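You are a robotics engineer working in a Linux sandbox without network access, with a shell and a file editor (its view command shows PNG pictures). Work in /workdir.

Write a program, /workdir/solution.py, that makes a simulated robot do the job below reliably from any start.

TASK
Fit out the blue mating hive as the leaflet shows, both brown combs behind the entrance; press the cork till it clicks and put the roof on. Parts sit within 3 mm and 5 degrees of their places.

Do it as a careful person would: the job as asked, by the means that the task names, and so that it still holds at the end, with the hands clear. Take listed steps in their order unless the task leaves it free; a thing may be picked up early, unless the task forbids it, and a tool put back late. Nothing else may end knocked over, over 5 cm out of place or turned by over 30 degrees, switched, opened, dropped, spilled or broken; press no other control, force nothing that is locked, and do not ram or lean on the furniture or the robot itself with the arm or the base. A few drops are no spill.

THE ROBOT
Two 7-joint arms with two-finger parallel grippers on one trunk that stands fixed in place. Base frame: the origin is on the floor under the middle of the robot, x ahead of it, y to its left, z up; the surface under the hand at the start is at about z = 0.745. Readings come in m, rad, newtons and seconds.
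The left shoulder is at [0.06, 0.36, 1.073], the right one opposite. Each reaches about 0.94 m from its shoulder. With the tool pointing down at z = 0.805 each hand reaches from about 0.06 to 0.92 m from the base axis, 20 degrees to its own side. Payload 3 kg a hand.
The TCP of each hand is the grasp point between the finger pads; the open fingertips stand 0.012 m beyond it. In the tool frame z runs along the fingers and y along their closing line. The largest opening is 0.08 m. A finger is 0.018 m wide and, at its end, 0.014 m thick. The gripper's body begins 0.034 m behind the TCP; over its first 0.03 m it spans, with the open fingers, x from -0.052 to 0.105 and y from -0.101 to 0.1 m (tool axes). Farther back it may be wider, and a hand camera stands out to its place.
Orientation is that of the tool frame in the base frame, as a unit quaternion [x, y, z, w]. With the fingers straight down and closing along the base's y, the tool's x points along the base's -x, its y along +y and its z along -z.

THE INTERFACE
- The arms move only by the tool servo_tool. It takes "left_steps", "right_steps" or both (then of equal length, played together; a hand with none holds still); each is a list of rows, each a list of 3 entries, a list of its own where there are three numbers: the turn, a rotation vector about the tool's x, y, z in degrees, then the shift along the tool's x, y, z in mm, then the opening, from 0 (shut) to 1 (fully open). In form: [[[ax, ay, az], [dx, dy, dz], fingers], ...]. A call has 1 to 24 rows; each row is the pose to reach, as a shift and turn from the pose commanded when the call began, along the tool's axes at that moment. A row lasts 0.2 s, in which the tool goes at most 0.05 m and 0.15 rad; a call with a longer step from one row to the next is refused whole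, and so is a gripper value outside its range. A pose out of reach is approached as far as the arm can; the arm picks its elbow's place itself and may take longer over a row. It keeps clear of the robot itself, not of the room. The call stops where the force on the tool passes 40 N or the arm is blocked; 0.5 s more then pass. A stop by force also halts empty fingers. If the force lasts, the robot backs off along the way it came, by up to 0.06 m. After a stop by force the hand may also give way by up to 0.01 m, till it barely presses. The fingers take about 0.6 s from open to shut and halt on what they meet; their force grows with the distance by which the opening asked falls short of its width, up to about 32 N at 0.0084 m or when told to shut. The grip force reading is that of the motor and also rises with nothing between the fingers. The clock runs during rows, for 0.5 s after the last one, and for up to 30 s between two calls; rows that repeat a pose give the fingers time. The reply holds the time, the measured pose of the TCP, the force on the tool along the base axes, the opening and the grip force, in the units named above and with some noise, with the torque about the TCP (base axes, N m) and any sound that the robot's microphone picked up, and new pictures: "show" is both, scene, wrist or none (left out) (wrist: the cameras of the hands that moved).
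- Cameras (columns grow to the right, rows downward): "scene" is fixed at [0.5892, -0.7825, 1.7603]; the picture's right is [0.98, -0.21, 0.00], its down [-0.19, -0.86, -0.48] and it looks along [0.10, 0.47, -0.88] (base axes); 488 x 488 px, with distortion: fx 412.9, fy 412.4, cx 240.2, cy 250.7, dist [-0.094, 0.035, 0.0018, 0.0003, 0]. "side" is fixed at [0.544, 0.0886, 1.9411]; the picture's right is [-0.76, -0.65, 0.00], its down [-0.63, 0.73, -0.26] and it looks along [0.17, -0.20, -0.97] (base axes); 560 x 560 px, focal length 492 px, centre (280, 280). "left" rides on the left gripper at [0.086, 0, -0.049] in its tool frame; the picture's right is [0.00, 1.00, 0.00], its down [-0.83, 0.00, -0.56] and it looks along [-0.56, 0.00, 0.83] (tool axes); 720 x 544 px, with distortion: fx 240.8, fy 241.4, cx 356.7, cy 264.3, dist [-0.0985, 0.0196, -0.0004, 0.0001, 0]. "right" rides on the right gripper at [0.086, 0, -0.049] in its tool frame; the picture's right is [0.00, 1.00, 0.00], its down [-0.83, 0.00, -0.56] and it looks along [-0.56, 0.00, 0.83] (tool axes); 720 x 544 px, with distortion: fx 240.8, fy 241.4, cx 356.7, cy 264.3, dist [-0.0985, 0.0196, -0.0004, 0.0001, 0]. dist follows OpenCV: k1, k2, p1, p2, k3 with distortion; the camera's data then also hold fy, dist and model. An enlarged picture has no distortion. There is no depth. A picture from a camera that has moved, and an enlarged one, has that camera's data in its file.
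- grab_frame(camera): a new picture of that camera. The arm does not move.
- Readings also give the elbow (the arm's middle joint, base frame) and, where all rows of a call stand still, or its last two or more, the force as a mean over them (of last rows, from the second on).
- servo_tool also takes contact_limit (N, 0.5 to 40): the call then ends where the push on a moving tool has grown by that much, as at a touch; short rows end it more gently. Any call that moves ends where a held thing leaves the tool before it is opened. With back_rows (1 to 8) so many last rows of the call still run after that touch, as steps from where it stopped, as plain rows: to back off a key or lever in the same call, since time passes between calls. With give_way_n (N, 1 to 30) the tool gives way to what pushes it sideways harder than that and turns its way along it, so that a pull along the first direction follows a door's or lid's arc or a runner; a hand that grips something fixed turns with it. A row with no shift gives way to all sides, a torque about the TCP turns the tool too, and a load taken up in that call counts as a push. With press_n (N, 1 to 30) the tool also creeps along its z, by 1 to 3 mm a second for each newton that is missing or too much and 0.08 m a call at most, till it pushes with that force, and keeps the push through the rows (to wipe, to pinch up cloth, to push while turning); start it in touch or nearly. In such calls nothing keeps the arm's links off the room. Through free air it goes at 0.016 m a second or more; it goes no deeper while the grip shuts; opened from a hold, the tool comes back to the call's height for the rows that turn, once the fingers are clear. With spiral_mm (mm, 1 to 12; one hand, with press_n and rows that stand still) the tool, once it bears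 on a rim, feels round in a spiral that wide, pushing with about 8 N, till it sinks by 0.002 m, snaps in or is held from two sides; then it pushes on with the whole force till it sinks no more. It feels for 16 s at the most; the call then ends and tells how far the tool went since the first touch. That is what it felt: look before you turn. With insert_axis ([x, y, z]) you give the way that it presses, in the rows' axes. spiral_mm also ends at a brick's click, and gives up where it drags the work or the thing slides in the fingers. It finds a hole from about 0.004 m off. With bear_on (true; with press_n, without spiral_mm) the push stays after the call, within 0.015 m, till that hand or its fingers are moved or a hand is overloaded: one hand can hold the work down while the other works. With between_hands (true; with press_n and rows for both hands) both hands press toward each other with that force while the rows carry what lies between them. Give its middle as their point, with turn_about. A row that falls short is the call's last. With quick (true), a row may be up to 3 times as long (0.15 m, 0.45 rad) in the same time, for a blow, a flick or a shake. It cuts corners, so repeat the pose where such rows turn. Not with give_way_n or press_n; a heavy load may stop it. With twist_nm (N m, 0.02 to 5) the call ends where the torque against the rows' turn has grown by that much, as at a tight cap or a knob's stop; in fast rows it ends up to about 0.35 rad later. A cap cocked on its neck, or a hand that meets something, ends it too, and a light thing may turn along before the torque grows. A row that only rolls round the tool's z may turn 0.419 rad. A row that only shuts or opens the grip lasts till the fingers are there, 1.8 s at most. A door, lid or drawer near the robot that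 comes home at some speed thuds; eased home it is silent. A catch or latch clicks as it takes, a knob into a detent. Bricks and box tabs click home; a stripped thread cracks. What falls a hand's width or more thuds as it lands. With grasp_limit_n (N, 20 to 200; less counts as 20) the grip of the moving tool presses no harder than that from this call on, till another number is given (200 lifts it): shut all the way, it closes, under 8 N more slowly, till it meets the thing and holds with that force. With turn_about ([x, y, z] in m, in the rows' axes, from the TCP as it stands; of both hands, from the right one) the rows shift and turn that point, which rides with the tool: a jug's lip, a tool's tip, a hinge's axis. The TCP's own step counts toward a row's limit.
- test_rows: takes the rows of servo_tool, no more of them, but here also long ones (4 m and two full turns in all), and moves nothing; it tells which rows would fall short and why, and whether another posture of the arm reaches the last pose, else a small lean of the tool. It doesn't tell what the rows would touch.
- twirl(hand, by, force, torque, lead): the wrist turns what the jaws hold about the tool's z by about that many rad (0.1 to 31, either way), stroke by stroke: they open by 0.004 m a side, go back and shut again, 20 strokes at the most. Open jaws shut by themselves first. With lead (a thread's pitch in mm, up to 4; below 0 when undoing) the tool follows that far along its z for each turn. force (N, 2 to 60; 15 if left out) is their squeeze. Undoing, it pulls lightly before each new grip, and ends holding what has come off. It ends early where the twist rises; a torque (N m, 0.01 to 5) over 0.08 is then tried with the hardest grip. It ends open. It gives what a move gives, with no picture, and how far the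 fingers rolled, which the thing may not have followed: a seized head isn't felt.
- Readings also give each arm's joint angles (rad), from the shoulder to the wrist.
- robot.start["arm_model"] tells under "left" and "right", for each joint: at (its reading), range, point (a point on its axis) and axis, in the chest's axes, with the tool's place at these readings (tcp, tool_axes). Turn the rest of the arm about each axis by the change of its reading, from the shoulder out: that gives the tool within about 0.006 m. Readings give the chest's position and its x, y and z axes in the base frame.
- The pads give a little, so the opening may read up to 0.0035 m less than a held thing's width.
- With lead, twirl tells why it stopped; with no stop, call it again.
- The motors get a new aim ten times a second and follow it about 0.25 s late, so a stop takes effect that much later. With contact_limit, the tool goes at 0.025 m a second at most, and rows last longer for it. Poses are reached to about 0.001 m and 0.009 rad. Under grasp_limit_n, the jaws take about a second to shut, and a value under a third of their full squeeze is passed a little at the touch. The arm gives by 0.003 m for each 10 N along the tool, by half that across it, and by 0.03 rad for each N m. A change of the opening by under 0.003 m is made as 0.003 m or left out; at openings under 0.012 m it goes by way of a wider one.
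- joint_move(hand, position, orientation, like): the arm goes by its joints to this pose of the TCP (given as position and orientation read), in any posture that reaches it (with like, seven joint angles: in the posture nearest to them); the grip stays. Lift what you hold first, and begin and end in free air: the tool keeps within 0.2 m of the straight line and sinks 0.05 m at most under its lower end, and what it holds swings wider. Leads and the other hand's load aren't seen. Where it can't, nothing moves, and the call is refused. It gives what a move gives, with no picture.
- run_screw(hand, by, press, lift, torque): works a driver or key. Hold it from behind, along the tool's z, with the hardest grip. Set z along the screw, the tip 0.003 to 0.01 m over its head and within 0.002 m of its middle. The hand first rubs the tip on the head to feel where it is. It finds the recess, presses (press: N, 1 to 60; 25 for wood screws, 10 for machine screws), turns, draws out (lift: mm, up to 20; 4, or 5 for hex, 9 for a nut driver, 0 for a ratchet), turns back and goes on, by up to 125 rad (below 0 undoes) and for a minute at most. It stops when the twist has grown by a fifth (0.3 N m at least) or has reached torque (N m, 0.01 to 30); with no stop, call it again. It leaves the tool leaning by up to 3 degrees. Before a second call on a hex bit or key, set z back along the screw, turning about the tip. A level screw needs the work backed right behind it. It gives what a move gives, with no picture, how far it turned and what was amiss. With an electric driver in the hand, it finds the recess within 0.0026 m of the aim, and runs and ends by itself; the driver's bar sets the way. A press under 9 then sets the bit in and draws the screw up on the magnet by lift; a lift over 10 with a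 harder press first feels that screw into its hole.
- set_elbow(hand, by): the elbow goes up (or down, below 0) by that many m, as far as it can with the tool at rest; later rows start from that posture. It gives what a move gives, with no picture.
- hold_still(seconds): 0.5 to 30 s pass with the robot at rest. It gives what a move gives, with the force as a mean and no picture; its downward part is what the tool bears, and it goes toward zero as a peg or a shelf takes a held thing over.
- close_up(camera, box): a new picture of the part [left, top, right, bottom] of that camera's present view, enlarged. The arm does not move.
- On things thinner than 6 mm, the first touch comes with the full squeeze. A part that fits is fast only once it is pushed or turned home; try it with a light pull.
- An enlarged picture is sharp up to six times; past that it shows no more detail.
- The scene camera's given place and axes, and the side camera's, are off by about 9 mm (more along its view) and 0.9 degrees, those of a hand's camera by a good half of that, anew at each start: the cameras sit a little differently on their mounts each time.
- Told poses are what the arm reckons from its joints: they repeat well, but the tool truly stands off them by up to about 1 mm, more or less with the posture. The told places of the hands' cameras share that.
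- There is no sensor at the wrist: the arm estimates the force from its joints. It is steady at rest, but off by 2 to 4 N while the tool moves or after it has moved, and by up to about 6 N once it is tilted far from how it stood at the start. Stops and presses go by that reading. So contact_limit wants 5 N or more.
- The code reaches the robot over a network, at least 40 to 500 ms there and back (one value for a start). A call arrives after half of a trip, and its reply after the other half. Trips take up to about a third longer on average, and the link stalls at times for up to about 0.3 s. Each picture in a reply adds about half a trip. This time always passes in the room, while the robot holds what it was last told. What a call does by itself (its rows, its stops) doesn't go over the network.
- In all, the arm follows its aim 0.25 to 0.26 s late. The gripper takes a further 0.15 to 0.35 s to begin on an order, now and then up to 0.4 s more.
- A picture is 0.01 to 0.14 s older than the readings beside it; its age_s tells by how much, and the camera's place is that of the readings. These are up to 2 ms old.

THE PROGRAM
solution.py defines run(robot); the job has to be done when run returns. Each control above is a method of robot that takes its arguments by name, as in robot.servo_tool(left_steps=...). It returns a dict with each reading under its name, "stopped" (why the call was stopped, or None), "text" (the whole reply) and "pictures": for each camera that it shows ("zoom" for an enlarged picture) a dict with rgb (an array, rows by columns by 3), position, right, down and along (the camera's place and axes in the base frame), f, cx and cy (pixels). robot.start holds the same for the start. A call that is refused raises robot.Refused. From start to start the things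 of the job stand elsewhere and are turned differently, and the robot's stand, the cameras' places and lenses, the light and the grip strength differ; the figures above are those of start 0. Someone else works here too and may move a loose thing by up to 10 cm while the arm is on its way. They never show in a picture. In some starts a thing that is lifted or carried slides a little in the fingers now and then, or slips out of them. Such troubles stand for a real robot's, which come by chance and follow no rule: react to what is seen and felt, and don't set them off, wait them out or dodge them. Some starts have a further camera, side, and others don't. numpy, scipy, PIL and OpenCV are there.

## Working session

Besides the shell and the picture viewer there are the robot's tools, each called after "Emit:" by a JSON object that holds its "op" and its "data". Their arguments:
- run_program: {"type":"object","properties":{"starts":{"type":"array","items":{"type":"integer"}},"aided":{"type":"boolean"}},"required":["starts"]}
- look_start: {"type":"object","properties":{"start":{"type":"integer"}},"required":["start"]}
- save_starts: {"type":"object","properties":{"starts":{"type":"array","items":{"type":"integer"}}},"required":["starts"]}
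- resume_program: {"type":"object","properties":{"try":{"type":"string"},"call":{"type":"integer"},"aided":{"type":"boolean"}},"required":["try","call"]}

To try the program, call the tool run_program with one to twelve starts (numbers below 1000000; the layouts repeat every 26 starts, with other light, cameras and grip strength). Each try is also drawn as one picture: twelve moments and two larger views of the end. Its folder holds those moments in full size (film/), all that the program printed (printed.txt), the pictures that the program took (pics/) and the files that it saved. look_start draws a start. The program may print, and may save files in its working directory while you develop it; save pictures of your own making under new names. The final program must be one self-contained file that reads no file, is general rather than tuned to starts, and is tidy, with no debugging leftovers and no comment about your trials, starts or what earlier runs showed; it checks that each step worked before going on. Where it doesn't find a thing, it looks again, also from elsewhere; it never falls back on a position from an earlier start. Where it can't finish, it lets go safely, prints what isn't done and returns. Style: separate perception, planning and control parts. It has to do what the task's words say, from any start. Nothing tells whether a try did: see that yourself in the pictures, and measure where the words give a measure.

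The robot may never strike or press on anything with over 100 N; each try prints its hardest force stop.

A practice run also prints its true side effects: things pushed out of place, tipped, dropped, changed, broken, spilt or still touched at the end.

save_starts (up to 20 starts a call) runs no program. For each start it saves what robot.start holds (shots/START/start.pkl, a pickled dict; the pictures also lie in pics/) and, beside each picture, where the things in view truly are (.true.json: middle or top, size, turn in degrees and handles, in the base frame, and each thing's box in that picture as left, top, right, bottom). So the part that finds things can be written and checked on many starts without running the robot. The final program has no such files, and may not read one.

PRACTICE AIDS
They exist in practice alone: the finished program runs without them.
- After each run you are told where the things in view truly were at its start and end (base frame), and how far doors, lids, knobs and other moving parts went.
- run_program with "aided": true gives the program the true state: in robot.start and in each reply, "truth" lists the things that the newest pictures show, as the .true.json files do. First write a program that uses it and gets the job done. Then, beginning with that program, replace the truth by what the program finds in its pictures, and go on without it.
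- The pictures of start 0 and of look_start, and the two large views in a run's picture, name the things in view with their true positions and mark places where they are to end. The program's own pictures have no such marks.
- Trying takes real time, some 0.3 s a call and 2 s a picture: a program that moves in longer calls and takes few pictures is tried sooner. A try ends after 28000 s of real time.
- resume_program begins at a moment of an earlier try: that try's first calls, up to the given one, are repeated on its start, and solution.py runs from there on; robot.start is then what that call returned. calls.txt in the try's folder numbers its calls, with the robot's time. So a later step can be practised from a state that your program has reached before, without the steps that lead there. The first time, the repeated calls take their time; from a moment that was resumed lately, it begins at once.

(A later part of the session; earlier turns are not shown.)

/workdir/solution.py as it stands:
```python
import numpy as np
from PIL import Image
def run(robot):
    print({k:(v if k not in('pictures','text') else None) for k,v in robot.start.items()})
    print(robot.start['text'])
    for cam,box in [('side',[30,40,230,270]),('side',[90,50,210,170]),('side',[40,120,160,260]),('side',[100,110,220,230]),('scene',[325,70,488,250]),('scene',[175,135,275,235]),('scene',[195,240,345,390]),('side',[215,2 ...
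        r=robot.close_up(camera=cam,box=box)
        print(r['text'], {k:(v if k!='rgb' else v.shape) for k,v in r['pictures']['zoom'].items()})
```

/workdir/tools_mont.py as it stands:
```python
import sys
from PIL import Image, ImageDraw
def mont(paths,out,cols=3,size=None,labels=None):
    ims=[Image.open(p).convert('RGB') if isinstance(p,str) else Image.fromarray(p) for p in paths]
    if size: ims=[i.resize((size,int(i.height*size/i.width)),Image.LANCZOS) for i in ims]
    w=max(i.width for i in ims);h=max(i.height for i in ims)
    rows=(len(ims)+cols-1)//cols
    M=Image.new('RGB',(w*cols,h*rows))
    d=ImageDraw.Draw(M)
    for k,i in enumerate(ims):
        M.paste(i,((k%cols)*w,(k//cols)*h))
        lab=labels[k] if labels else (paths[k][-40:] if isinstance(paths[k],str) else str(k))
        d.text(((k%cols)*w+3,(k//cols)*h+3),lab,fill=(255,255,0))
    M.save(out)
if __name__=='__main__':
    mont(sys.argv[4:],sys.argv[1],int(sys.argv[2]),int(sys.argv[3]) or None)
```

View /workdir/v/m.png

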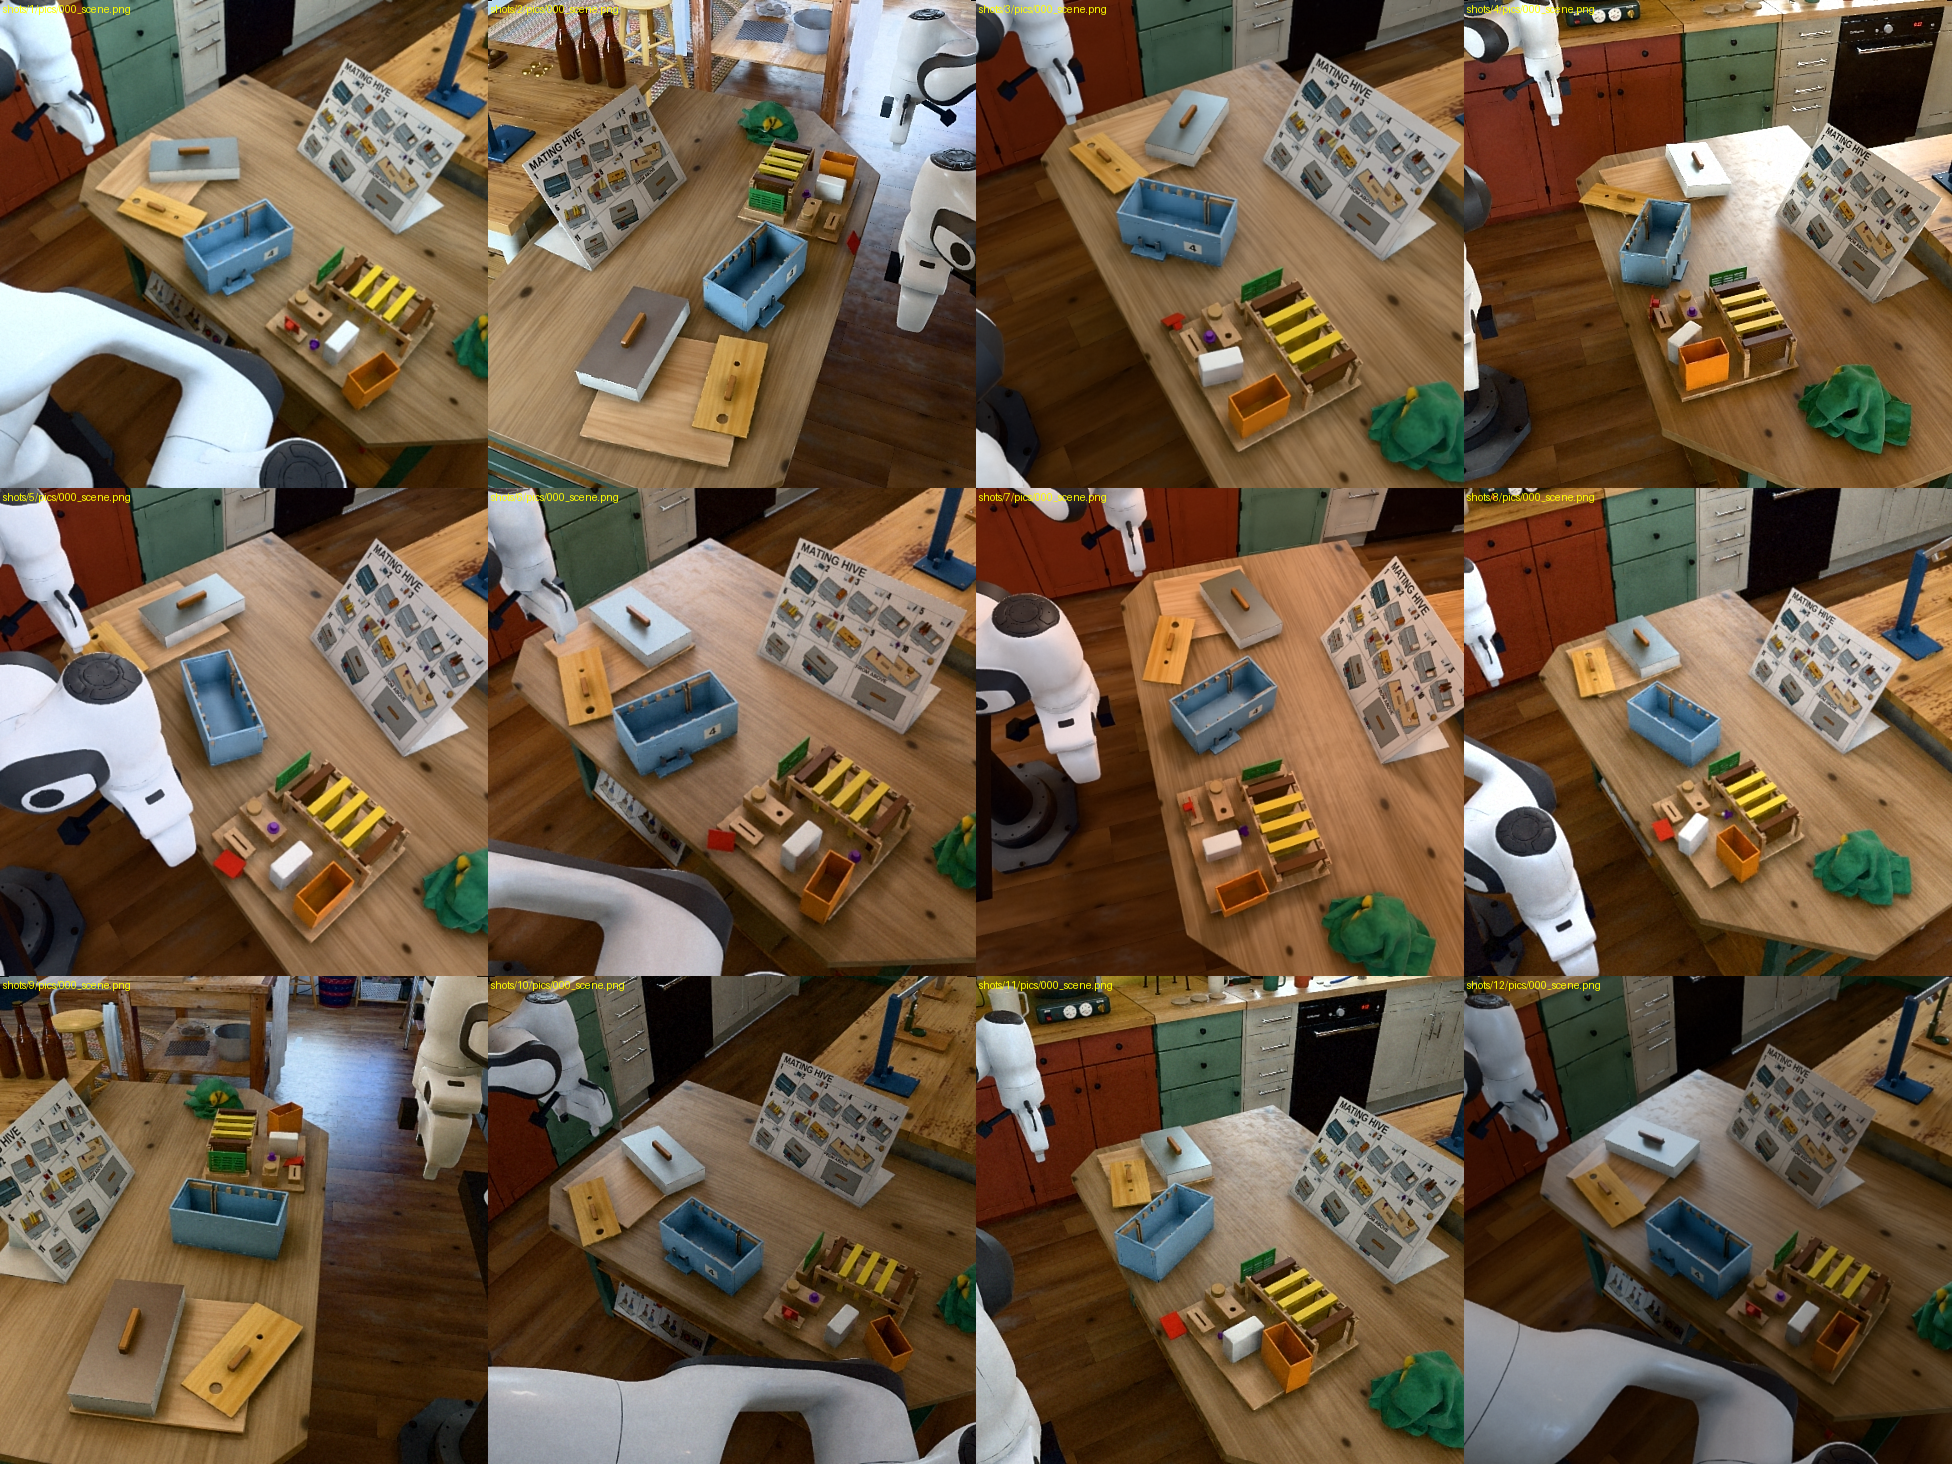

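```bash
cd /workdir; cat > tools_truth.py <<'EOF'
import json,glob,sys,os
def truth(s):
    th={}
    for f in glob.glob(f'shots/{s}/pics/*.true.json'):
        for t in json.load(open(f))['things']:
            th[(t['name'],tuple(t['centre']))]=t
    return list(th.values())
if __name__=='__main__':
    ss=sorted(int(x) for x in os.listdir('shots'))
    for n in ['mating hive body','hive feeder','bee fondant','entrance gate','queen cell holder','feed hole cork','queen excluder','inner cover','hive roof','hive roof board','frame board']:
        print(n)
        for s in ss:
            for t in truth(s):
                if t['name']==n: print('  ',s,t['centre'],t['yaw'],t['tilt'],t['foot_top_z'])
EOF
python3 tools_truth.py
python3 - <<'EOF'
import pickle
for s in range(13):
    d=pickle.load(open(f'shots/{s}/start.pkl','rb'))
    print(s,d['left_position'],d['left_orientation'],d['right_position'],d['right_orientation'],d['chest position'],list(d['pictures']),d['pictures']['scene']['position'],d['pictures']['left']['f'],d['pictures']['left']['rgb'].shape, d['pictures']['scene']['rgb'].shape)
EOF
```

```text
mating hive body
   0 [0.718, -0.041, 0.795] 115.0 0 [0.745, 0.845]
   1 [0.699, -0.235, 0.795] -14.0 0 [0.745, 0.845]
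   2 [0.726, -0.172, 0.795] -107.0 0 [0.745, 0.845]
   3 [0.732, -0.141, 0.795] -47.0 0 [0.745, 0.845]
   4 [0.693, -0.219, 0.795] 58.0 0 [0.745, 0.845]
   5 [0.772, -0.145, 0.795] 72.0 0 [0.745, 0.845]
   6 [0.753, -0.089, 0.795] -15.0 0 [0.745, 0.845]
   7 [0.801, -0.195, 0.795] 21.0 0 [0.745, 0.845]
   8 [0.832, -0.11, 0.795] 107.0 0 [0.745, 0.845]
   9 [0.748, -0.127, 0.795] -5.0 0 [0.745, 0.845]
   10 [0.727, -0.098, 0.795] -98.0 0 [0.745, 0.845]
   11 [0.717, -0.076, 0.795] -150.0 0 [0.745, 0.845]
   12 [0.698, -0.155, 0.795] -91.0 0 [0.745, 0.845]
hive feeder
   0 [0.663, -0.651, 0.77] 127.0 90 [0.745, 0.795]
   1 [0.625, -0.663, 0.799] 76.0 0 [0.757, 0.841]
   2 [0.652, -0.63, 0.799] -91.0 0 [0.757, 0.841]
   3 [0.661, -0.598, 0.799] -91.0 0 [0.757, 0.841]
   4 [0.658, -0.645, 0.799] -90.0 0 [0.757, 0.841]
   5 [0.659, -0.607, 0.799] -85.0 0 [0.757, 0.841]
   6 [0.672, -0.552, 0.799] -80.0 0 [0.757, 0.841]
   7 [0.717, -0.637, 0.799] 98.0 0 [0.757, 0.841]
   8 [0.73, -0.563, 0.799] 5.0 0 [0.757, 0.841]
   9 [0.672, -0.575, 0.799] 138.0 0 [0.757, 0.841]
   10 [0.705, -0.579, 0.799] 143.0 0 [0.757, 0.841]
   11 [0.767, -0.54, 0.799] -1.0 0 [0.757, 0.841]
   12 [0.701, -0.548, 0.799] -88.0 0 [0.757, 0.841]
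bee fondant
   0 [0.668, -0.441, 0.79] -93.0 0 [0.757, 0.823]
   1 [0.658, -0.565, 0.79] -90.0 0 [0.757, 0.823]
   2 [0.654, -0.55, 0.79] -91.0 0 [0.757, 0.823]
   3 [0.645, -0.493, 0.79] -105.0 0 [0.757, 0.823]
   4 [0.642, -0.57, 0.79] -59.0 0 [0.757, 0.823]
   5 [0.652, -0.527, 0.79] -85.0 0 [0.757, 0.823]
   6 [0.708, -0.465, 0.79] -90.0 0 [0.757, 0.823]
   7 [0.704, -0.529, 0.79] -87.0 0 [0.757, 0.823]
   8 [0.676, -0.46, 0.79] 114.0 0 [0.757, 0.823]
   9 [0.664, -0.457, 0.79] -87.0 0 [0.757, 0.823]
   10 [0.703, -0.474, 0.79] 80.0 0 [0.757, 0.823]
   11 [0.722, -0.46, 0.79] -84.0 0 [0.757, 0.823]
   12 [0.698, -0.468, 0.79] -88.0 0 [0.757, 0.823]
entrance gate
   0 [0.594, -0.309, 0.751] -9.0 66 [0.729, 0.772]
   1 [0.613, -0.462, 0.782] -90.0 4 [0.756, 0.809]
   2 [0.56, -0.396, 0.758] -7.0 90 [0.735, 0.78]
   3 [0.621, -0.345, 0.757] 0.0 47 [0.732, 0.782]
   4 [0.611, -0.44, 0.783] 67.0 3 [0.756, 0.809]
   5 [0.569, -0.45, 0.754] 15.0 82 [0.74, 0.768]
   6 [0.632, -0.335, 0.758] -146.0 90 [0.735, 0.78]
   7 [0.653, -0.429, 0.782] -87.0 4 [0.756, 0.809]
   8 [0.632, -0.392, 0.754] 173.0 82 [0.74, 0.768]
   9 [0.628, -0.411, 0.762] -102.0 64 [0.741, 0.782]
   10 [0.663, -0.362, 0.782] -90.0 4 [0.756, 0.809]
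   11 [0.624, -0.335, 0.75] -175.0 64 [0.729, 0.77]
   12 [0.649, -0.367, 0.782] -88.0 4 [0.756, 0.809]
queen cell holder
   0 [0.658, -0.39, 0.78] -64.0 0 [0.757, 0.804]
   1 [0.638, -0.518, 0.766] -45.0 74 [0.744, 0.789]
   2 [0.706, -0.499, 0.784] 143.0 4 [0.76, 0.808]
   3 [0.658, -0.428, 0.78] 177.0 0 [0.757, 0.804]
   4 [0.685, -0.49, 0.784] -90.0 0 [0.761, 0.808]
   5 [0.672, -0.45, 0.784] -85.0 0 [0.761, 0.808]
   6 [0.76, -0.55, 0.78] 173.0 0 [0.757, 0.804]
   7 [0.757, -0.492, 0.766] -161.0 74 [0.748, 0.784]
   8 [0.777, -0.432, 0.766] -134.0 74 [0.748, 0.784]
   9 [0.687, -0.38, 0.784] -87.0 0 [0.761, 0.808]
   10 [0.735, -0.39, 0.784] -90.0 0 [0.761, 0.808]
   11 [0.712, -0.421, 0.766] 31.0 74 [0.746, 0.786]
   12 [0.722, -0.392, 0.784] -88.0 0 [0.761, 0.808]
feed hole cork
   0 [0.692, -0.332, 0.794] -87.0 0 [0.781, 0.806]
   1 [0.685, -0.435, 0.794] -90.0 0 [0.781, 0.806]
   2 [0.683, -0.42, 0.794] -91.0 0 [0.781, 0.806]
   3 [0.691, -0.388, 0.794] -91.0 0 [0.781, 0.806]
   4 [0.685, -0.435, 0.794] -90.0 0 [0.781, 0.806]
   5 [0.666, -0.395, 0.794] -85.0 0 [0.781, 0.806]
   6 [0.735, -0.335, 0.794] -90.0 0 [0.781, 0.806]
   7 [0.724, -0.398, 0.794] -87.0 0 [0.781, 0.806]
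   8 [0.735, -0.335, 0.794] -90.0 0 [0.781, 0.806]
   9 [0.684, -0.325, 0.794] -87.0 0 [0.781, 0.806]
   10 [0.735, -0.335, 0.794] -90.0 0 [0.781, 0.806]
   11 [0.736, -0.328, 0.794] -84.0 0 [0.781, 0.806]
   12 [0.72, -0.337, 0.794] -88.0 0 [0.781, 0.806]
queen excluder
   0 [0.802, -0.32, 0.799] -87.0 0 [0.757, 0.841]
   1 [0.795, -0.43, 0.799] -90.0 0 [0.757, 0.841]
   2 [0.793, -0.417, 0.799] -91.0 0 [0.757, 0.841]
   3 [0.801, -0.385, 0.799] -91.0 0 [0.757, 0.841]
   4 [0.795, -0.43, 0.799] -90.0 0 [0.757, 0.841]
   5 [0.775, -0.38, 0.799] -85.0 0 [0.757, 0.841]
   6 [0.845, -0.33, 0.799] -90.0 0 [0.757, 0.841]
   7 [0.833, -0.387, 0.799] -87.0 0 [0.757, 0.841]
   8 [0.845, -0.331, 0.799] -90.0 1 [0.757, 0.841]
   9 [0.793, -0.315, 0.799] -87.0 0 [0.757, 0.841]
   10 [0.845, -0.331, 0.799] -90.0 1 [0.757, 0.841]
   11 [0.845, -0.313, 0.799] -84.0 0 [0.757, 0.841]
   12 [0.83, -0.328, 0.799] -88.0 0 [0.757, 0.841]
inner cover
   0 [0.72, 0.27, 0.767] -90.0 0 [0.757, 0.777]
   1 [0.666, 0.03, 0.767] 105.0 0 [0.757, 0.777]
   2 [0.696, 0.098, 0.767] 98.0 0 [0.757, 0.777]
   3 [0.69, 0.178, 0.767] 100.0 0 [0.757, 0.777]
   4 [0.645, 0.062, 0.767] -40.0 0 [0.757, 0.777]
   5 [0.64, 0.194, 0.765] 92.0 10 [0.745, 0.784]
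   6 [0.703, 0.193, 0.767] -119.0 7 [0.745, 0.788]
   7 [0.703, 0.061, 0.765] 67.0 5 [0.745, 0.785]
   8 [0.738, 0.255, 0.767] 75.0 0 [0.757, 0.777]
   9 [0.661, 0.218, 0.767] 64.0 0 [0.757, 0.777]
   10 [0.69, 0.267, 0.766] -125.0 7 [0.744, 0.788]
   11 [0.73, 0.205, 0.767] 74.0 0 [0.757, 0.777]
   12 [0.709, 0.182, 0.767] 79.0 7 [0.745, 0.788]
hive roof
   0 [0.87, 0.27, 0.788] -90.0 0 [0.757, 0.82]
   1 [0.861, 0.108, 0.788] -43.0 0 [0.757, 0.82]
   2 [0.921, 0.078, 0.786] 90.0 5 [0.745, 0.827]
   3 [0.93, 0.184, 0.788] 39.0 0 [0.757, 0.82]
   4 [0.907, 0.128, 0.786] -92.0 7 [0.745, 0.828]
   5 [0.898, 0.195, 0.788] 1.0 0 [0.757, 0.82]
   6 [0.925, 0.249, 0.788] -94.0 0 [0.757, 0.82]
   7 [0.932, 0.149, 0.788] -77.0 0 [0.757, 0.82]
   8 [0.92, 0.27, 0.788] -90.0 0 [0.757, 0.82]
   9 [0.861, 0.237, 0.788] -87.0 0 [0.757, 0.82]
   10 [0.953, 0.226, 0.785] -109.0 5 [0.745, 0.826]
   11 [0.895, 0.253, 0.788] -94.0 0 [0.757, 0.82]
   12 [0.925, 0.226, 0.788] 100.0 0 [0.757, 0.82]
hive roof board
   0 [0.8, 0.27, 0.751] -90.0 0 [0.745, 0.757]
   3 [0.8, 0.22, 0.751] -90.0 0 [0.745, 0.757]
   5 [0.8, 0.22, 0.751] -90.0 0 [0.745, 0.757]
   6 [0.855, 0.253, 0.751] -94.0 0 [0.745, 0.757]
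   7 [0.85, 0.22, 0.751] -90.0 0 [0.745, 0.757]
   10 [0.842, 0.269, 0.751] -93.0 0 [0.745, 0.757]
frame board
   0 [0.744, -0.439, 0.79] -87.0 0 [0.745, 0.835]
   2 [0.726, -0.531, 0.79] -91.0 0 [0.745, 0.835]
   5 [0.722, -0.5, 0.79] -85.0 0 [0.745, 0.835]
   7 [0.775, -0.505, 0.79] -87.0 0 [0.745, 0.835]
0 [0.6332, 0.1181, 1.0382] [0.001, 1.0, 0.0, 0.0] [0.5566, -0.3796, 1.038] [0.0, 1.0, 0.0, 0.0] [0.0001, -0.0002, 1.0731] ['scene', 'right', 'left', 'side'] [ 0.5892 -0.7825  1.7603] 240.8 (544, 720, 3) (488, 488, 3)
1 [0.4847, 0.0247, 1.1181] [0.0, 1.0, 0.0, 0.0] [0.2438, -0.7374, 1.0336] [0.0, 1.0, 0.0, -0.001] [0.0001, 0.0002, 1.0731] ['scene', 'right', 'left', 'side'] [ 0.1421 -0.7768  1.7485] 240.8 (544, 720, 3) (488, 488, 3)
2 [0.4087, 0.0355, 1.0621] [0.0, 1.0, 0.0, 0.0] [0.5032, -0.4761, 1.0456] [-0.002, 1.0, -0.001, 0.0] [0.0, -0.0001, 1.073] ['scene', 'right', 'left', 'side'] [0.466  0.735  1.7951] 240.8 (544, 720, 3) (488, 488, 3)
3 [0.5821, 0.0318, 1.0677] [0.0, 1.0, 0.0, 0.0] [0.2816, -0.7166, 1.0849] [0.0, 1.0, 0.0, 0.0] [0.0001, 0.0001, 1.0731] ['scene', 'right', 'left', 'side'] [ 0.3889 -0.927   1.7267] 240.8 (544, 720, 3) (488, 488, 3)
4 [0.4848, 0.0116, 1.0961] [0.0, 1.0, 0.0, 0.0] [0.2493, -0.7347, 1.0723] [0.0, 1.0, 0.0, 0.0] [-0.0002, -0.0001, 1.0731] ['scene', 'right', 'left', 'side'] [ 0.3844 -1.4073  1.7653] 240.8 (544, 720, 3) (488, 488, 3)
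5 [0.524, 0.0271, 1.0253] [0.0, 1.0, 0.0, 0.0] [0.4551, -0.4263, 1.0608] [0.0, 1.0, 0.0, 0.001] [-0.0, 0.0002, 1.0731] ['scene', 'right', 'left', 'side'] [ 0.3817 -0.7533  1.6683] 240.8 (544, 720, 3) (488, 488, 3)
6 [0.6099, 0.1107, 1.042] [0.001, 1.0, 0.0, 0.0] [0.306, -0.6997, 1.0749] [0.0, 1.0, 0.0, 0.0] [0.0001, -0.0001, 1.0729] ['scene', 'right', 'left', 'side'] [ 0.2116 -0.744   1.7657] 240.8 (544, 720, 3) (488, 488, 3)
7 [0.658, 0.1196, 1.0383] [0.0, 1.0, 0.001, 0.0] [0.5157, -0.3854, 1.0985] [-0.001, 1.0, 0.0, -0.001] [0.0, -0.0, 1.073] ['scene', 'right', 'left', 'side'] [ 0.6359 -0.788   1.7357] 240.8 (544, 720, 3) (488, 488, 3)
8 [0.4075, 0.0478, 1.0479] [0.001, 1.0, 0.0, 0.0] [0.3007, -0.7037, 1.0828] [0.0, 1.0, 0.001, 0.0] [-0.0001, 0.0, 1.073] ['scene', 'right', 'left', 'side'] [ 0.2568 -1.1662  1.9455] 240.8 (544, 720, 3) (488, 488, 3)
9 [0.4071, 0.0524, 1.1029] [0.0, 1.0, 0.0, 0.0] [0.2924, -0.7093, 1.0337] [0.001, 1.0, 0.0, 0.0] [0.0, -0.0, 1.0729] ['scene', 'right', 'left', 'side'] [0.5786 0.7663 1.5216] 240.8 (544, 720, 3) (488, 488, 3)
10 [0.6587, 0.1869, 1.1082] [0.0, 1.0, -0.001, 0.0] [0.2985, -0.7054, 1.067] [0.0, 1.0, -0.001, -0.001] [-0.0, -0.0, 1.073] ['scene', 'right', 'left', 'side'] [ 0.0758 -0.6007  1.7777] 240.8 (544, 720, 3) (488, 488, 3)
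11 [0.4819, 0.056, 1.0285] [0.001, 1.0, 0.0, 0.0] [0.3067, -0.6997, 1.0482] [0.0, 1.0, 0.0, 0.0] [0.0, -0.0001, 1.073] ['scene', 'right', 'left', 'side'] [ 0.376  -1.0037  1.5992] 240.8 (544, 720, 3) (488, 488, 3)
12 [0.5041, 0.1238, 1.1118] [0.0, 1.0, 0.0, 0.0] [0.2887, -0.7119, 1.0151] [0.001, 1.0, 0.001, 0.0] [-0.0002, 0.0001, 1.0731] ['scene', 'right', 'left', 'side'] [ 0.1246 -0.7095  1.7463] 240.8 (544, 720, 3) (488, 488, 3)
```

```bash
cd /workdir; cat > base.py <<'EOF'
import numpy as np, cv2
from scipy.spatial.transform import Rotation as Rot
def down(yaw=0.0):
    c,s=np.cos(np.radians(yaw)),np.sin(np.radians(yaw))
    return np.array([[c,-s,0],[s,c,0],[0,0,1]])@np.diag([-1.,1,-1])
class Arm:
    def __init__(s,robot,hand):
        s.r=robot;s.h=hand;s.sync(robot.start);s.g=1.0
    def sync(s,r):
        s.p=np.array(r[s.h+'_position']);s.R=Rot.from_quat(r[s.h+'_orientation']).as_matrix();s.last=r
    def go(s,p,R=None,g=None,step=0.045,**kw):
        p=np.array(p,float);R=s.R if R is None else R
        if g is not None:s.g=g
        while True:
            d=s.R.T@(p-s.p);w=Rot.from_matrix(s.R.T@R).as_rotvec()
            n=int(max(1,np.ceil(np.linalg.norm(d)/step),np.ceil(np.linalg.norm(w)/0.14)))
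            m=min(n,24)
            rows=[[list(np.degrees(w)*k/n),list(d*1000*k/n),s.g] for k in range(1,m+1)]
            r=s.r.servo_tool(**{s.h+'_steps':rows},**kw)
            s.sync(r)
            if m==n or r['stopped']:
                if r['stopped']:print('stopped',r['stopped'])
                return r
def project(pic,P):
    P=np.atleast_2d(P)-pic['position']
    x=P@pic['right']/(P@pic['along']);y=P@pic['down']/(P@pic['along'])
    if 'dist' in pic and pic['dist'] is not None:
        k1,k2,p1,p2,k3=pic['dist'];r2=x*x+y*y;f=1+k1*r2+k2*r2*r2+k3*r2**3
        x,y=x*f+2*p1*x*y+p2*(r2+2*x*x),y*f+p1*(r2+2*y*y)+2*p2*x*y
    return np.stack([pic['f']*x+pic['cx'],pic.get('fy',pic['f'])*y+pic['cy']],1)
def ray(pic,uv):
    uv=np.atleast_2d(np.array(uv,float))
    K=np.array([[pic['f'],0,pic['cx']],[0,pic.get('fy',pic['f']),pic['cy']],[0,0,1]])
    n=cv2.undistortPointsIter(uv.reshape(-1,1,2),K,np.array(pic.get('dist',np.zeros(5)),float),None,None,(3,50,1e-8)).reshape(-1,2)
    return n[:,:1]*pic['right']+n[:,1:]*pic['down']+pic['along']
def onz(pic,uv,z):
    d=ray(pic,uv);return pic['position']+d*((z-pic['position'][2])/d[:,2:])
def load(path):
    import json
    from PIL import Image
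    p=json.load(open(path[:-4]+'.json'))
    for k in('position','right','down','along','dist'):
        if k in p:p[k]=np.array(p[k],float)
    p['rgb']=np.array(Image.open(path).convert('RGB'))
    return p
EOF
python3 - <<'EOF'
from base import *
a=load('/workdir/shots/0/pics/000_scene.png');b=load('/workdir/shots/0/pics/000_side.png')
def tri(uv1,uv2):
    d1=ray(a,uv1)[0];d2=ray(b,uv2)[0]
    t=np.linalg.lstsq(np.stack([d1,-d2],1),b['position']-a['position'],rcond=None)[0]
    return a['position']+t[0]*d1,b['position']+t[1]*d2
print(tri([394,77],[36,180]),tri([330,152],[128,262]),tri([408,243],[232,146]))
EOF
```

```text
(array([1.21480953, 0.06787251, 1.01542335]), array([1.22346086, 0.06712434, 1.02183532])) (array([1.07500819, 0.06098642, 0.74595684]), array([1.07822784, 0.06086815, 0.7474005 ])) (array([ 1.14274491, -0.34902611,  0.81964172]), array([ 1.08186352, -0.34010173,  0.78792766]))
```

```bash
cd /workdir; (cat base.py; cat <<'EOF'
def zoom(robot,cam,pic,P,half):
    u,v=project(pic,P)[0]
    return robot.close_up(camera=cam,box=[int(u-half),int(v-half*0.756),int(u+half),int(v+half*0.756)])
def run(robot):
    L=Arm(robot,'left');R=Arm(robot,'right')
    Rl=Rot.from_euler('y',-25,degrees=True).as_matrix()@down(0)
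    r=L.go([0.90,-0.11,1.08],Rl,show='wrist');print(r['text'])
    pic=r['pictures']['left']
    n=np.array([0.14,0,0.27])
    for v in (0.72,0.45,0.18):
        for y in (0.0,-0.115,-0.23):
            zoom(robot,'left',pic,np.array([1.075,y,0.746])+n*v,62)
    L.go([0.72,0.2,1.05],down(0))
EOF
) > solution.py
```

```text
(no output)
```

Emit:
{"op": "run_program", "data": {"starts": [0], "aided": true}}

```text
start 0: the program ran to its end; ended at 7 s after 11 calls; force stops 0; side effects: none; picture: runs/003_start0/film.png
truly, at the start (base frame, m): mating hive body middle [0.718, -0.041, 0.795], turned 115.0 degrees; yellow foundation frame middle [0.807, -0.416, 0.804], turned -87.0 degrees; brown comb frame middle [0.815, -0.545, 0.804], turned -87.0 degrees; brown comb frame middle [0.805, -0.373, 0.804], turned -87.0 degrees; yellow foundation frame middle [0.81, -0.459, 0.804], turned -87.0 degrees; yellow foundation frame middle [0.812, -0.502, 0.804], turned -87.0 degrees; queen excluder middle [0.802, -0.32, 0.799], turned -87.0 degrees; hive feeder middle [0.663, -0.651, 0.77], turned 127.0 degrees; bee fondant middle [0.668, -0.441, 0.79], turned -93.0 degrees; entrance gate middle [0.594, -0.309, 0.751], turned -9.0 degrees; inner cover middle [0.72, 0.27, 0.767], turned -90.0 degrees; queen cell holder middle [0.658, -0.39, 0.78], turned -64.0 degrees; hive roof middle [0.87, 0.27, 0.788], turned -90.0 degrees; feed hole cork middle [0.692, -0.332, 0.794], turned -87.0 degrees; frame board middle [0.744, -0.439, 0.79], turned -87.0 degrees; hive roof board middle [0.8, 0.27, 0.751], turned -90.0 degrees
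truly, at the end (base frame, m): mating hive body middle [0.718, -0.041, 0.795], turned 115.0 degrees; yellow foundation frame middle [0.807, -0.416, 0.804], turned -87.0 degrees; brown comb frame middle [0.815, -0.545, 0.804], turned -87.0 degrees; brown comb frame middle [0.805, -0.373, 0.804], turned -87.0 degrees; yellow foundation frame middle [0.81, -0.459, 0.804], turned -87.0 degrees; yellow foundation frame middle [0.812, -0.502, 0.804], turned -87.0 degrees; queen excluder middle [0.802, -0.32, 0.799], turned -87.0 degrees; hive feeder middle [0.663, -0.651, 0.77], turned 127.0 degrees; bee fondant middle [0.668, -0.441, 0.79], turned -93.0 degrees; entrance gate middle [0.594, -0.309, 0.751], turned -9.0 degrees; inner cover middle [0.72, 0.27, 0.767], turned -90.0 degrees; queen cell holder middle [0.658, -0.39, 0.78], turned -64.0 degrees; hive roof middle [0.87, 0.27, 0.788], turned -90.0 degrees; feed hole cork middle [0.692, -0.332, 0.794], turned -87.0 degrees; hive roof board middle [0.8, 0.27, 0.751], turned -90.0 degrees; frame board middle [0.744, -0.439, 0.79], turned -87.0 degrees
time_s: 2.3
left_position: [0.7998, -0.0245, 1.0634]
left_orientation: [-0.002, 0.991, -0.001, 0.137]
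left_ft_force: [-0.8, 1.2, 1.4]
left_wrist_torque: [-0.16, -0.05, 0.06]
left_width: 0.0799
left_finger_force: 0.0
left_joint angles: [0.501, 1.073, 0.026, 0.475, -0.159, 1.356, 0.531]
left_elbow: [0.3368, 0.206, 1.151]
left hand out of reach, approached as far as the arm can: row 6 (row 6: the arm is stretched; short by 0.044 m and 0.052 rad)
right_position: [0.5567, -0.3795, 1.0381]
right_orientation: [0.0, 1.0, 0.0, 0.0]
right_ft_force: [1.3, -1.3, 0.0]
right_wrist_torque: [0.13, 0.16, -0.02]
right_width: 0.0799
right_finger_force: 0.1
right_joint angles: [-0.056, -0.112, 0.016, 2.29, 0.002, 0.965, -0.04]
right_elbow: [0.107, -0.3609, 1.3957]
left joints allow a turn about the tool's z of: [4.189, -1.571]
chest position: [0.0001, -0.0002, 1.0731]
chest axes: [[1.0, 0.0, 0.0], [0.0, 1.0, 0.0], [0.0, 0.0, 1.0]]
```

```bash
cd /workdir; ls runs/003_start0/pics; cat runs/003_start0/pics/002_zoom.json; python3 - <<'EOF'
from tools_mont import mont
from PIL import Image
import numpy as np
ims=[np.array(Image.open(f'runs/003_start0/pics/{i:03d}_zoom.png').convert('RGB').rotate(180)) for i in range(2,11)]
mont(ims,'v/m.png',3)
EOF
```

```text
000_left.json
000_left.png
000_right.json
000_right.png
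000_scene.json
000_scene.png
000_side.json
000_side.png
001_left.json
001_left.png
002_zoom.json
002_zoom.png
003_zoom.json
003_zoom.png
004_zoom.json
004_zoom.png
005_zoom.json
005_zoom.png
006_zoom.json
006_zoom.png
007_zoom.json
007_zoom.png
008_zoom.json
008_zoom.png
009_zoom.json
009_zoom.png
010_zoom.json
010_zoom.png
{"position": [0.7048, -0.0255, 1.0872], "right": [-0.0034, 1.0, -0.002], "down": [0.6447, 0.0036, 0.7644], "along": [0.7644, 0.0013, -0.6447], "f": 1307.9, "cx": 289.2, "cy": -287.1, "age_s": 0.041}
```

View /workdir/v/m.png

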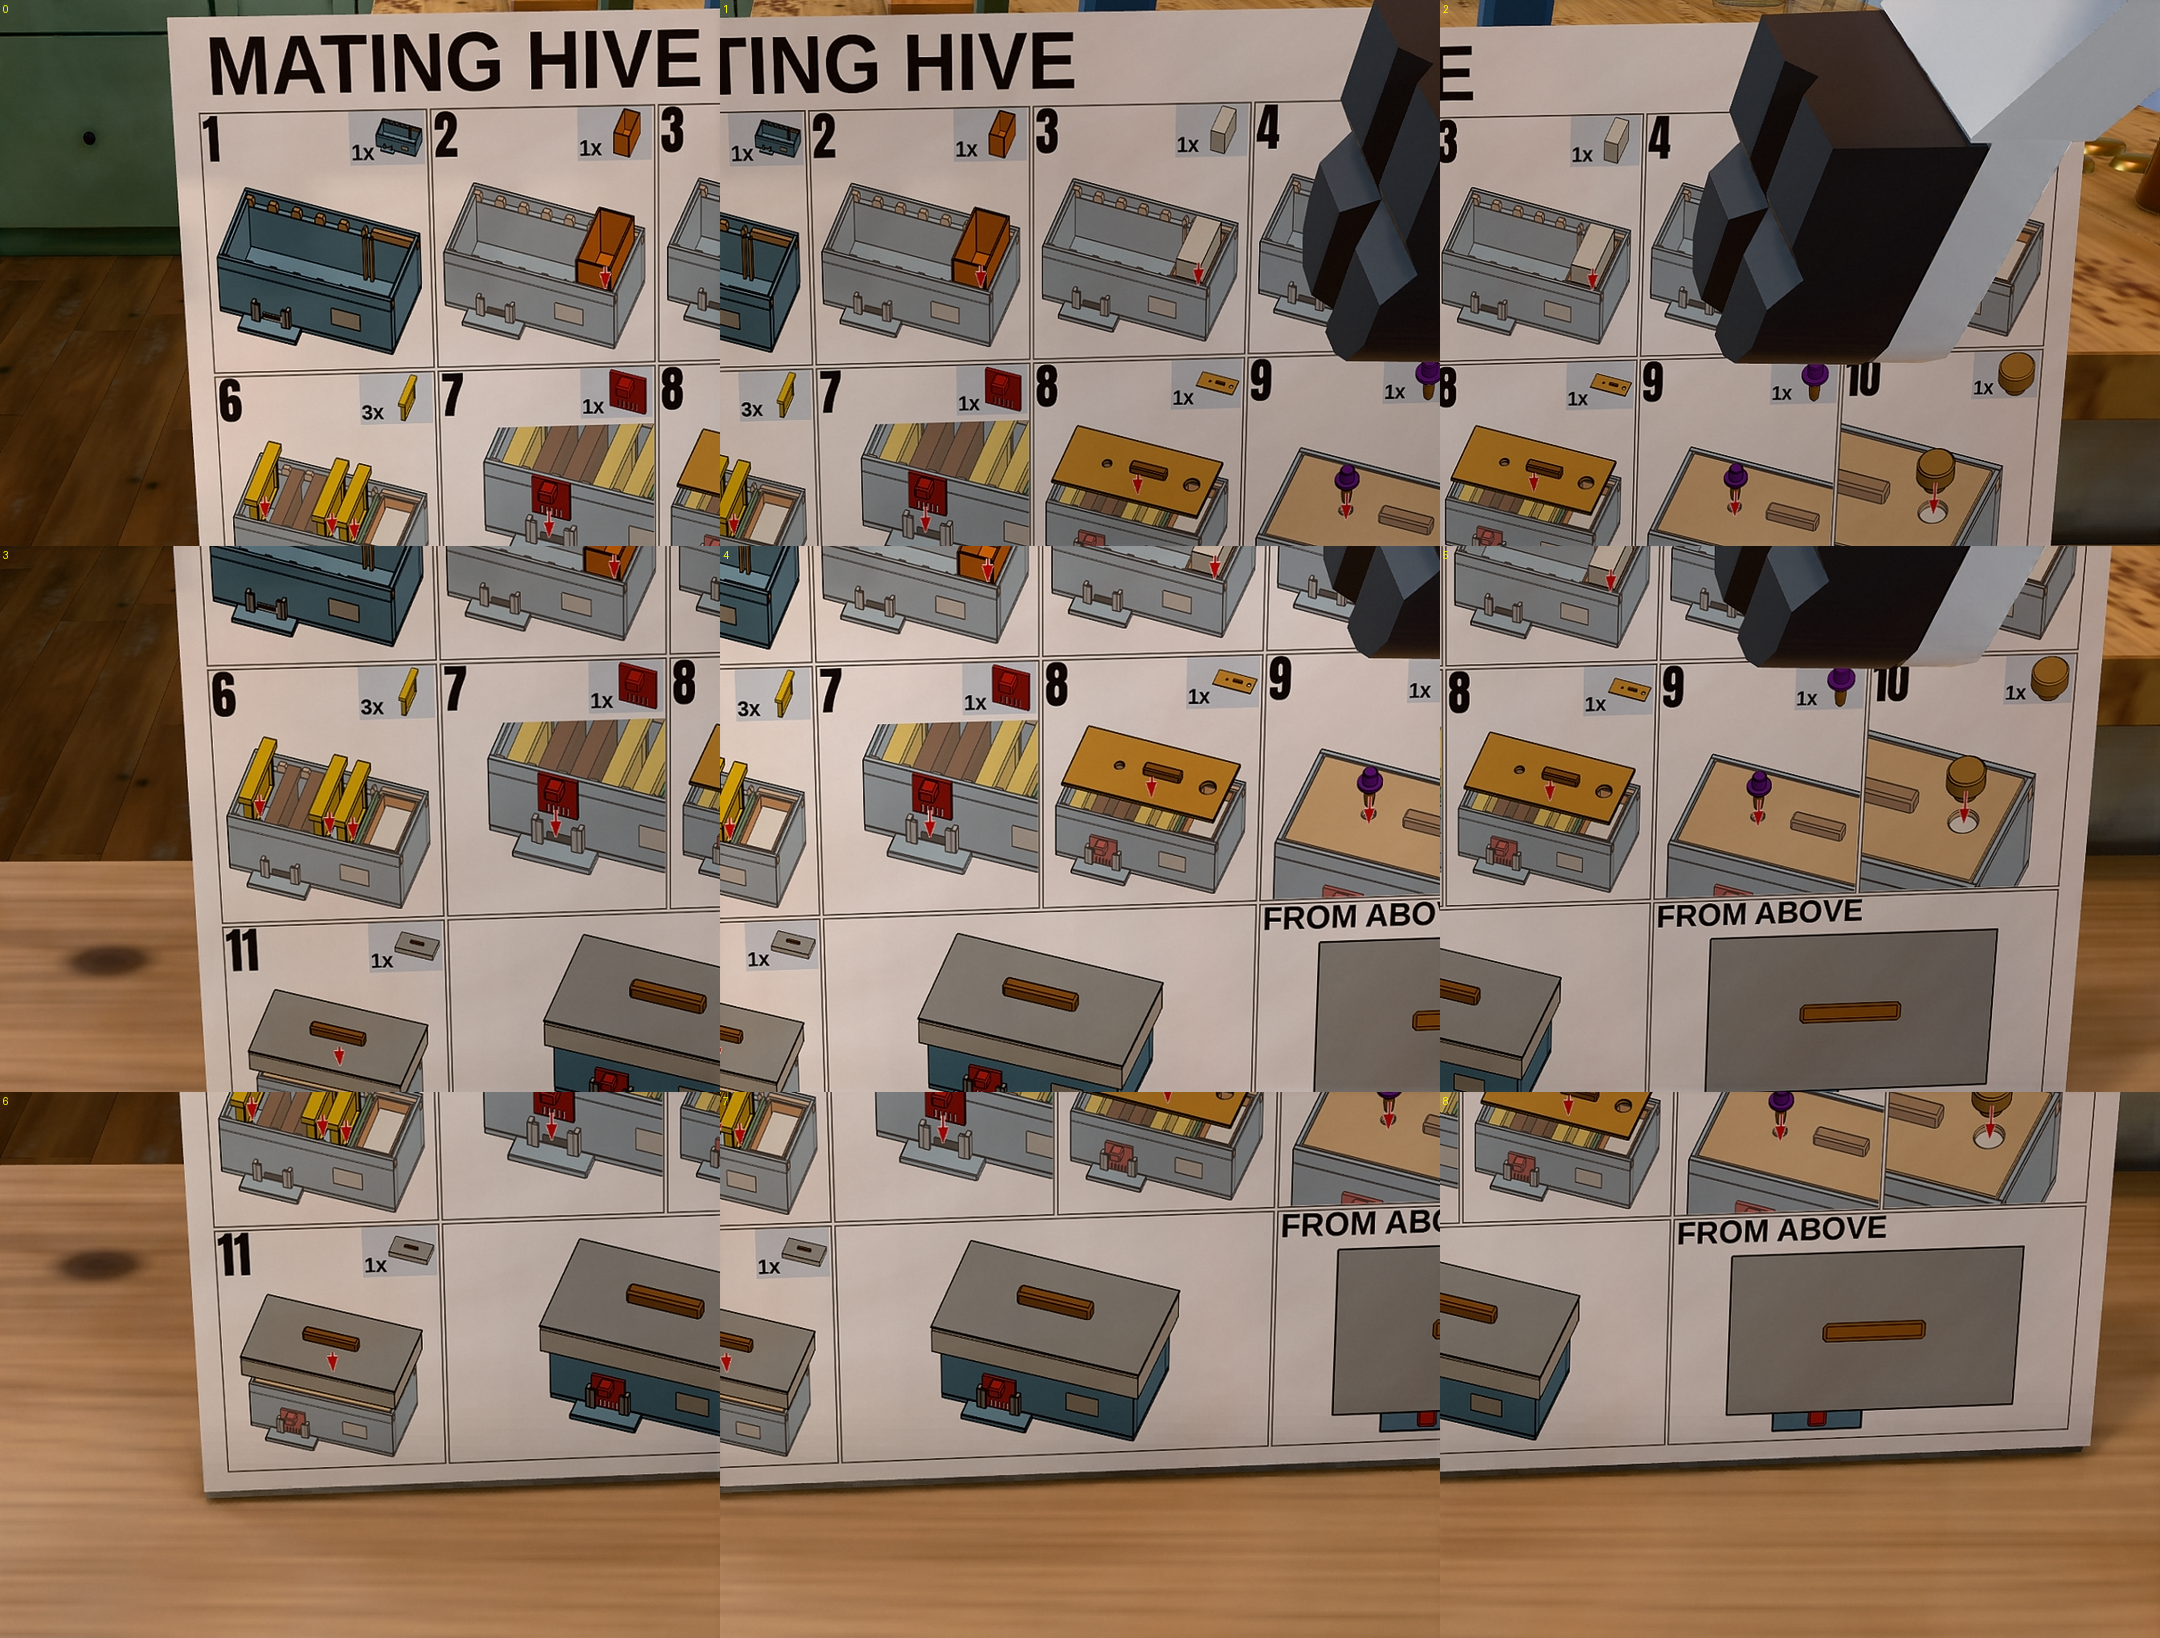

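```bash
cd /workdir; (cat base.py; cat <<'EOF'
CAM=np.array([0.086,0,-0.049])
def zoom(robot,cam,pic,P,size):
    u,v=project(pic,P)[0]
    half=max(60,size/2*240.8/((np.array(P)-pic['position'])@pic['along']))
    try:
        return robot.close_up(camera=cam,box=[int(u-half),int(v-half*0.756),int(u+half),int(v+half*0.756)])
    except robot.Refused as e: print(e)
def look(robot,A,T,yaw,h,back,targets,tilt=0):
    R=down(yaw)@Rot.from_euler('y',-tilt,degrees=True).as_matrix()
    c=np.array([T[0]-back*np.cos(np.radians(yaw)),T[1]-back*np.sin(np.radians(yaw)),h])
    r=A.go(c-R@CAM,R,show='wrist')
    for l in r['text'].split('\n'):
        if 'reach' in l: print(l)
    for P,s in targets: zoom(robot,A.h,r['pictures'][A.h],P,s)
def run(robot):
    L=Arm(robot,'left');R=Arm(robot,'right')
    L.go([0.5,0.35,1.1])
    H=np.array([0.698,-0.155,0.81])
    for yaw,back in [(0,0.14),(0,0.0),(-70,0.14),(-140,0.1),(70,0.13)]:
        look(robot,R,H,yaw,0.99,back,[(H,0.32),(H+[0,0.07,0],0.15),(H+[0,-0.07,0],0.15),(H+[-0.065,0.045,-0.04],0.1)])
    B=np.array([0.69,-0.38,0.78])
    tg=[([0.649,-0.367,0.782],0.1),([0.72,-0.365,0.79],0.11),([0.70,-0.51,0.79],0.2),([0.83,-0.36,0.80],0.2)]
    for yaw,back in [(70,0.1),(0,0.17),(0,0.02),(-80,0.14),(-150,0.08)]:
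        look(robot,R,B,yaw,0.955,back,tg)
    R.go([0.5,-0.4,1.1],down(0))
    C=np.array([0.709,0.182,0.77]);Rf=np.array([0.925,0.226,0.79])
    for yaw,back in [(0,0.14),(0,0.0),(-70,0.12),(70,0.1)]:
        look(robot,L,C,yaw,0.97,back,[(C,0.28),(C,0.12),(Rf,0.3)])
EOF
) > solution.py
```

```text
(no output)
```

Emit:
{"op": "run_program", "data": {"starts": [12], "aided": true}}

```text
start 12: the program ran to its end; ended at 87 s after 68 calls; force stops 0; side effects: none; picture: runs/004_start12/film.png
truly, at the start (base frame, m): mating hive body middle [0.698, -0.155, 0.795], turned -91.0 degrees; yellow foundation frame middle [0.833, -0.424, 0.804], turned -88.0 degrees; brown comb frame middle [0.838, -0.553, 0.804], turned -88.0 degrees; brown comb frame middle [0.832, -0.381, 0.804], turned -88.0 degrees; yellow foundation frame middle [0.835, -0.467, 0.804], turned -88.0 degrees; yellow foundation frame middle [0.837, -0.51, 0.804], turned -88.0 degrees; queen excluder middle [0.83, -0.328, 0.799], turned -88.0 degrees; hive feeder middle [0.701, -0.548, 0.799], turned -88.0 degrees; bee fondant middle [0.698, -0.468, 0.79], turned -88.0 degrees; entrance gate middle [0.649, -0.367, 0.782], turned -88.0 degrees; inner cover middle [0.709, 0.182, 0.767], turned 79.0 degrees; queen cell holder middle [0.722, -0.392, 0.784], turned -88.0 degrees; hive roof middle [0.925, 0.226, 0.788], turned 100.0 degrees; feed hole cork middle [0.72, -0.337, 0.794], turned -88.0 degrees
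truly, at the end (base frame, m): mating hive body middle [0.698, -0.155, 0.795], turned -91.0 degrees; yellow foundation frame middle [0.833, -0.424, 0.804], turned -88.0 degrees; brown comb frame middle [0.838, -0.553, 0.804], turned -88.0 degrees; brown comb frame middle [0.832, -0.381, 0.804], turned -88.0 degrees; yellow foundation frame middle [0.835, -0.467, 0.804], turned -88.0 degrees; yellow foundation frame middle [0.837, -0.51, 0.804], turned -88.0 degrees; queen excluder middle [0.83, -0.328, 0.799], turned -88.0 degrees; hive feeder middle [0.701, -0.548, 0.799], turned -88.0 degrees; bee fondant middle [0.698, -0.468, 0.79], turned -88.0 degrees; entrance gate middle [0.649, -0.367, 0.782], turned -88.0 degrees; inner cover middle [0.709, 0.182, 0.767], turned 79.0 degrees; queen cell holder middle [0.722, -0.392, 0.784], turned -88.0 degrees; hive roof middle [0.925, 0.226, 0.788], turned 100.0 degrees; feed hole cork middle [0.72, -0.337, 0.794], turned -88.0 degrees; hive roof board middle [0.849, 0.238, 0.751], turned -77.0 degrees; frame board middle [0.769, -0.446, 0.79], turned -88.0 degrees
-88 is not a number from 0 to 544
-61 is not a number from 0 to 544
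right hand out of reach, approached as far as the arm can: row 9 (row 9: joint 7 at its end (1 is at the shoulder); short by 0.003 m and 0.07 rad)
right hand out of reach, approached as far as the arm can: row 1 (row 1: joint 7 at its end (1 is at the shoulder); short by 0.003 m and 0.14 rad)
right hand out of reach, approached as far as the arm can: row 1 (row 1: joint 7 at its end (1 is at the shoulder); short by 0.013 m and 0.14 rad)
-205 is not a number from 0 to 544
-44 is not a number from 0 to 544
```

```bash
cd /workdir; ls runs; ls runs/004*/pics | grep png | tr '\n' ' '
```

```text
002_start0
003_start0
004_start12
000_left.png 000_right.png 000_scene.png 000_side.png 002_right.png 004_zoom.png 005_zoom.png 006_zoom.png 007_zoom.png 008_right.png 009_zoom.png 011_zoom.png 012_right.png 013_zoom.png 015_zoom.png 016_zoom.png 017_zoom.png 018_right.png 020_zoom.png 021_zoom.png 022_zoom.png 023_zoom.png 024_right.png 025_zoom.png 027_zoom.png 028_zoom.png 029_zoom.png 030_right.png 031_zoom.png 032_zoom.png 034_zoom.png 035_zoom.png 036_right.png 038_zoom.png 039_zoom.png 040_zoom.png 041_zoom.png 042_right.png 044_zoom.png 045_zoom.png 046_zoom.png 047_zoom.png 048_right.png 050_zoom.png 051_zoom.png 052_zoom.png 053_zoom.png 054_right.png 056_zoom.png 057_zoom.png 058_zoom.png 061_left.png 062_zoom.png 063_zoom.png 064_zoom.png 065_left.png 067_zoom.png 068_zoom.png 069_left.png 071_zoom.png 072_zoom.png 073_zoom.png 074_left.png 076_zoom.png 077_zoom.png 078_zoom.png 
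```

```bash
cd /workdir; P=runs/004_start12/pics; python3 tools_mont.py v/m.png 3 0 $P/00{2,4,5,6,7,8,9}_*.png $P/01{1,3,5,6,7}_*.png; python3 tools_mont.py v/m2.png 3 0 $P/02{0,1,2,3,5,7,8,9}_*.png $P/03{1,2,4,5}_*.png;  python3 tools_mont.py v/m3.png 3 0 $P/03{8,9}_*.png $P/04{0,1,4,5,6,7}_*.png $P/05{0,1,2,3}_*.png
```

```text
(no output)
```

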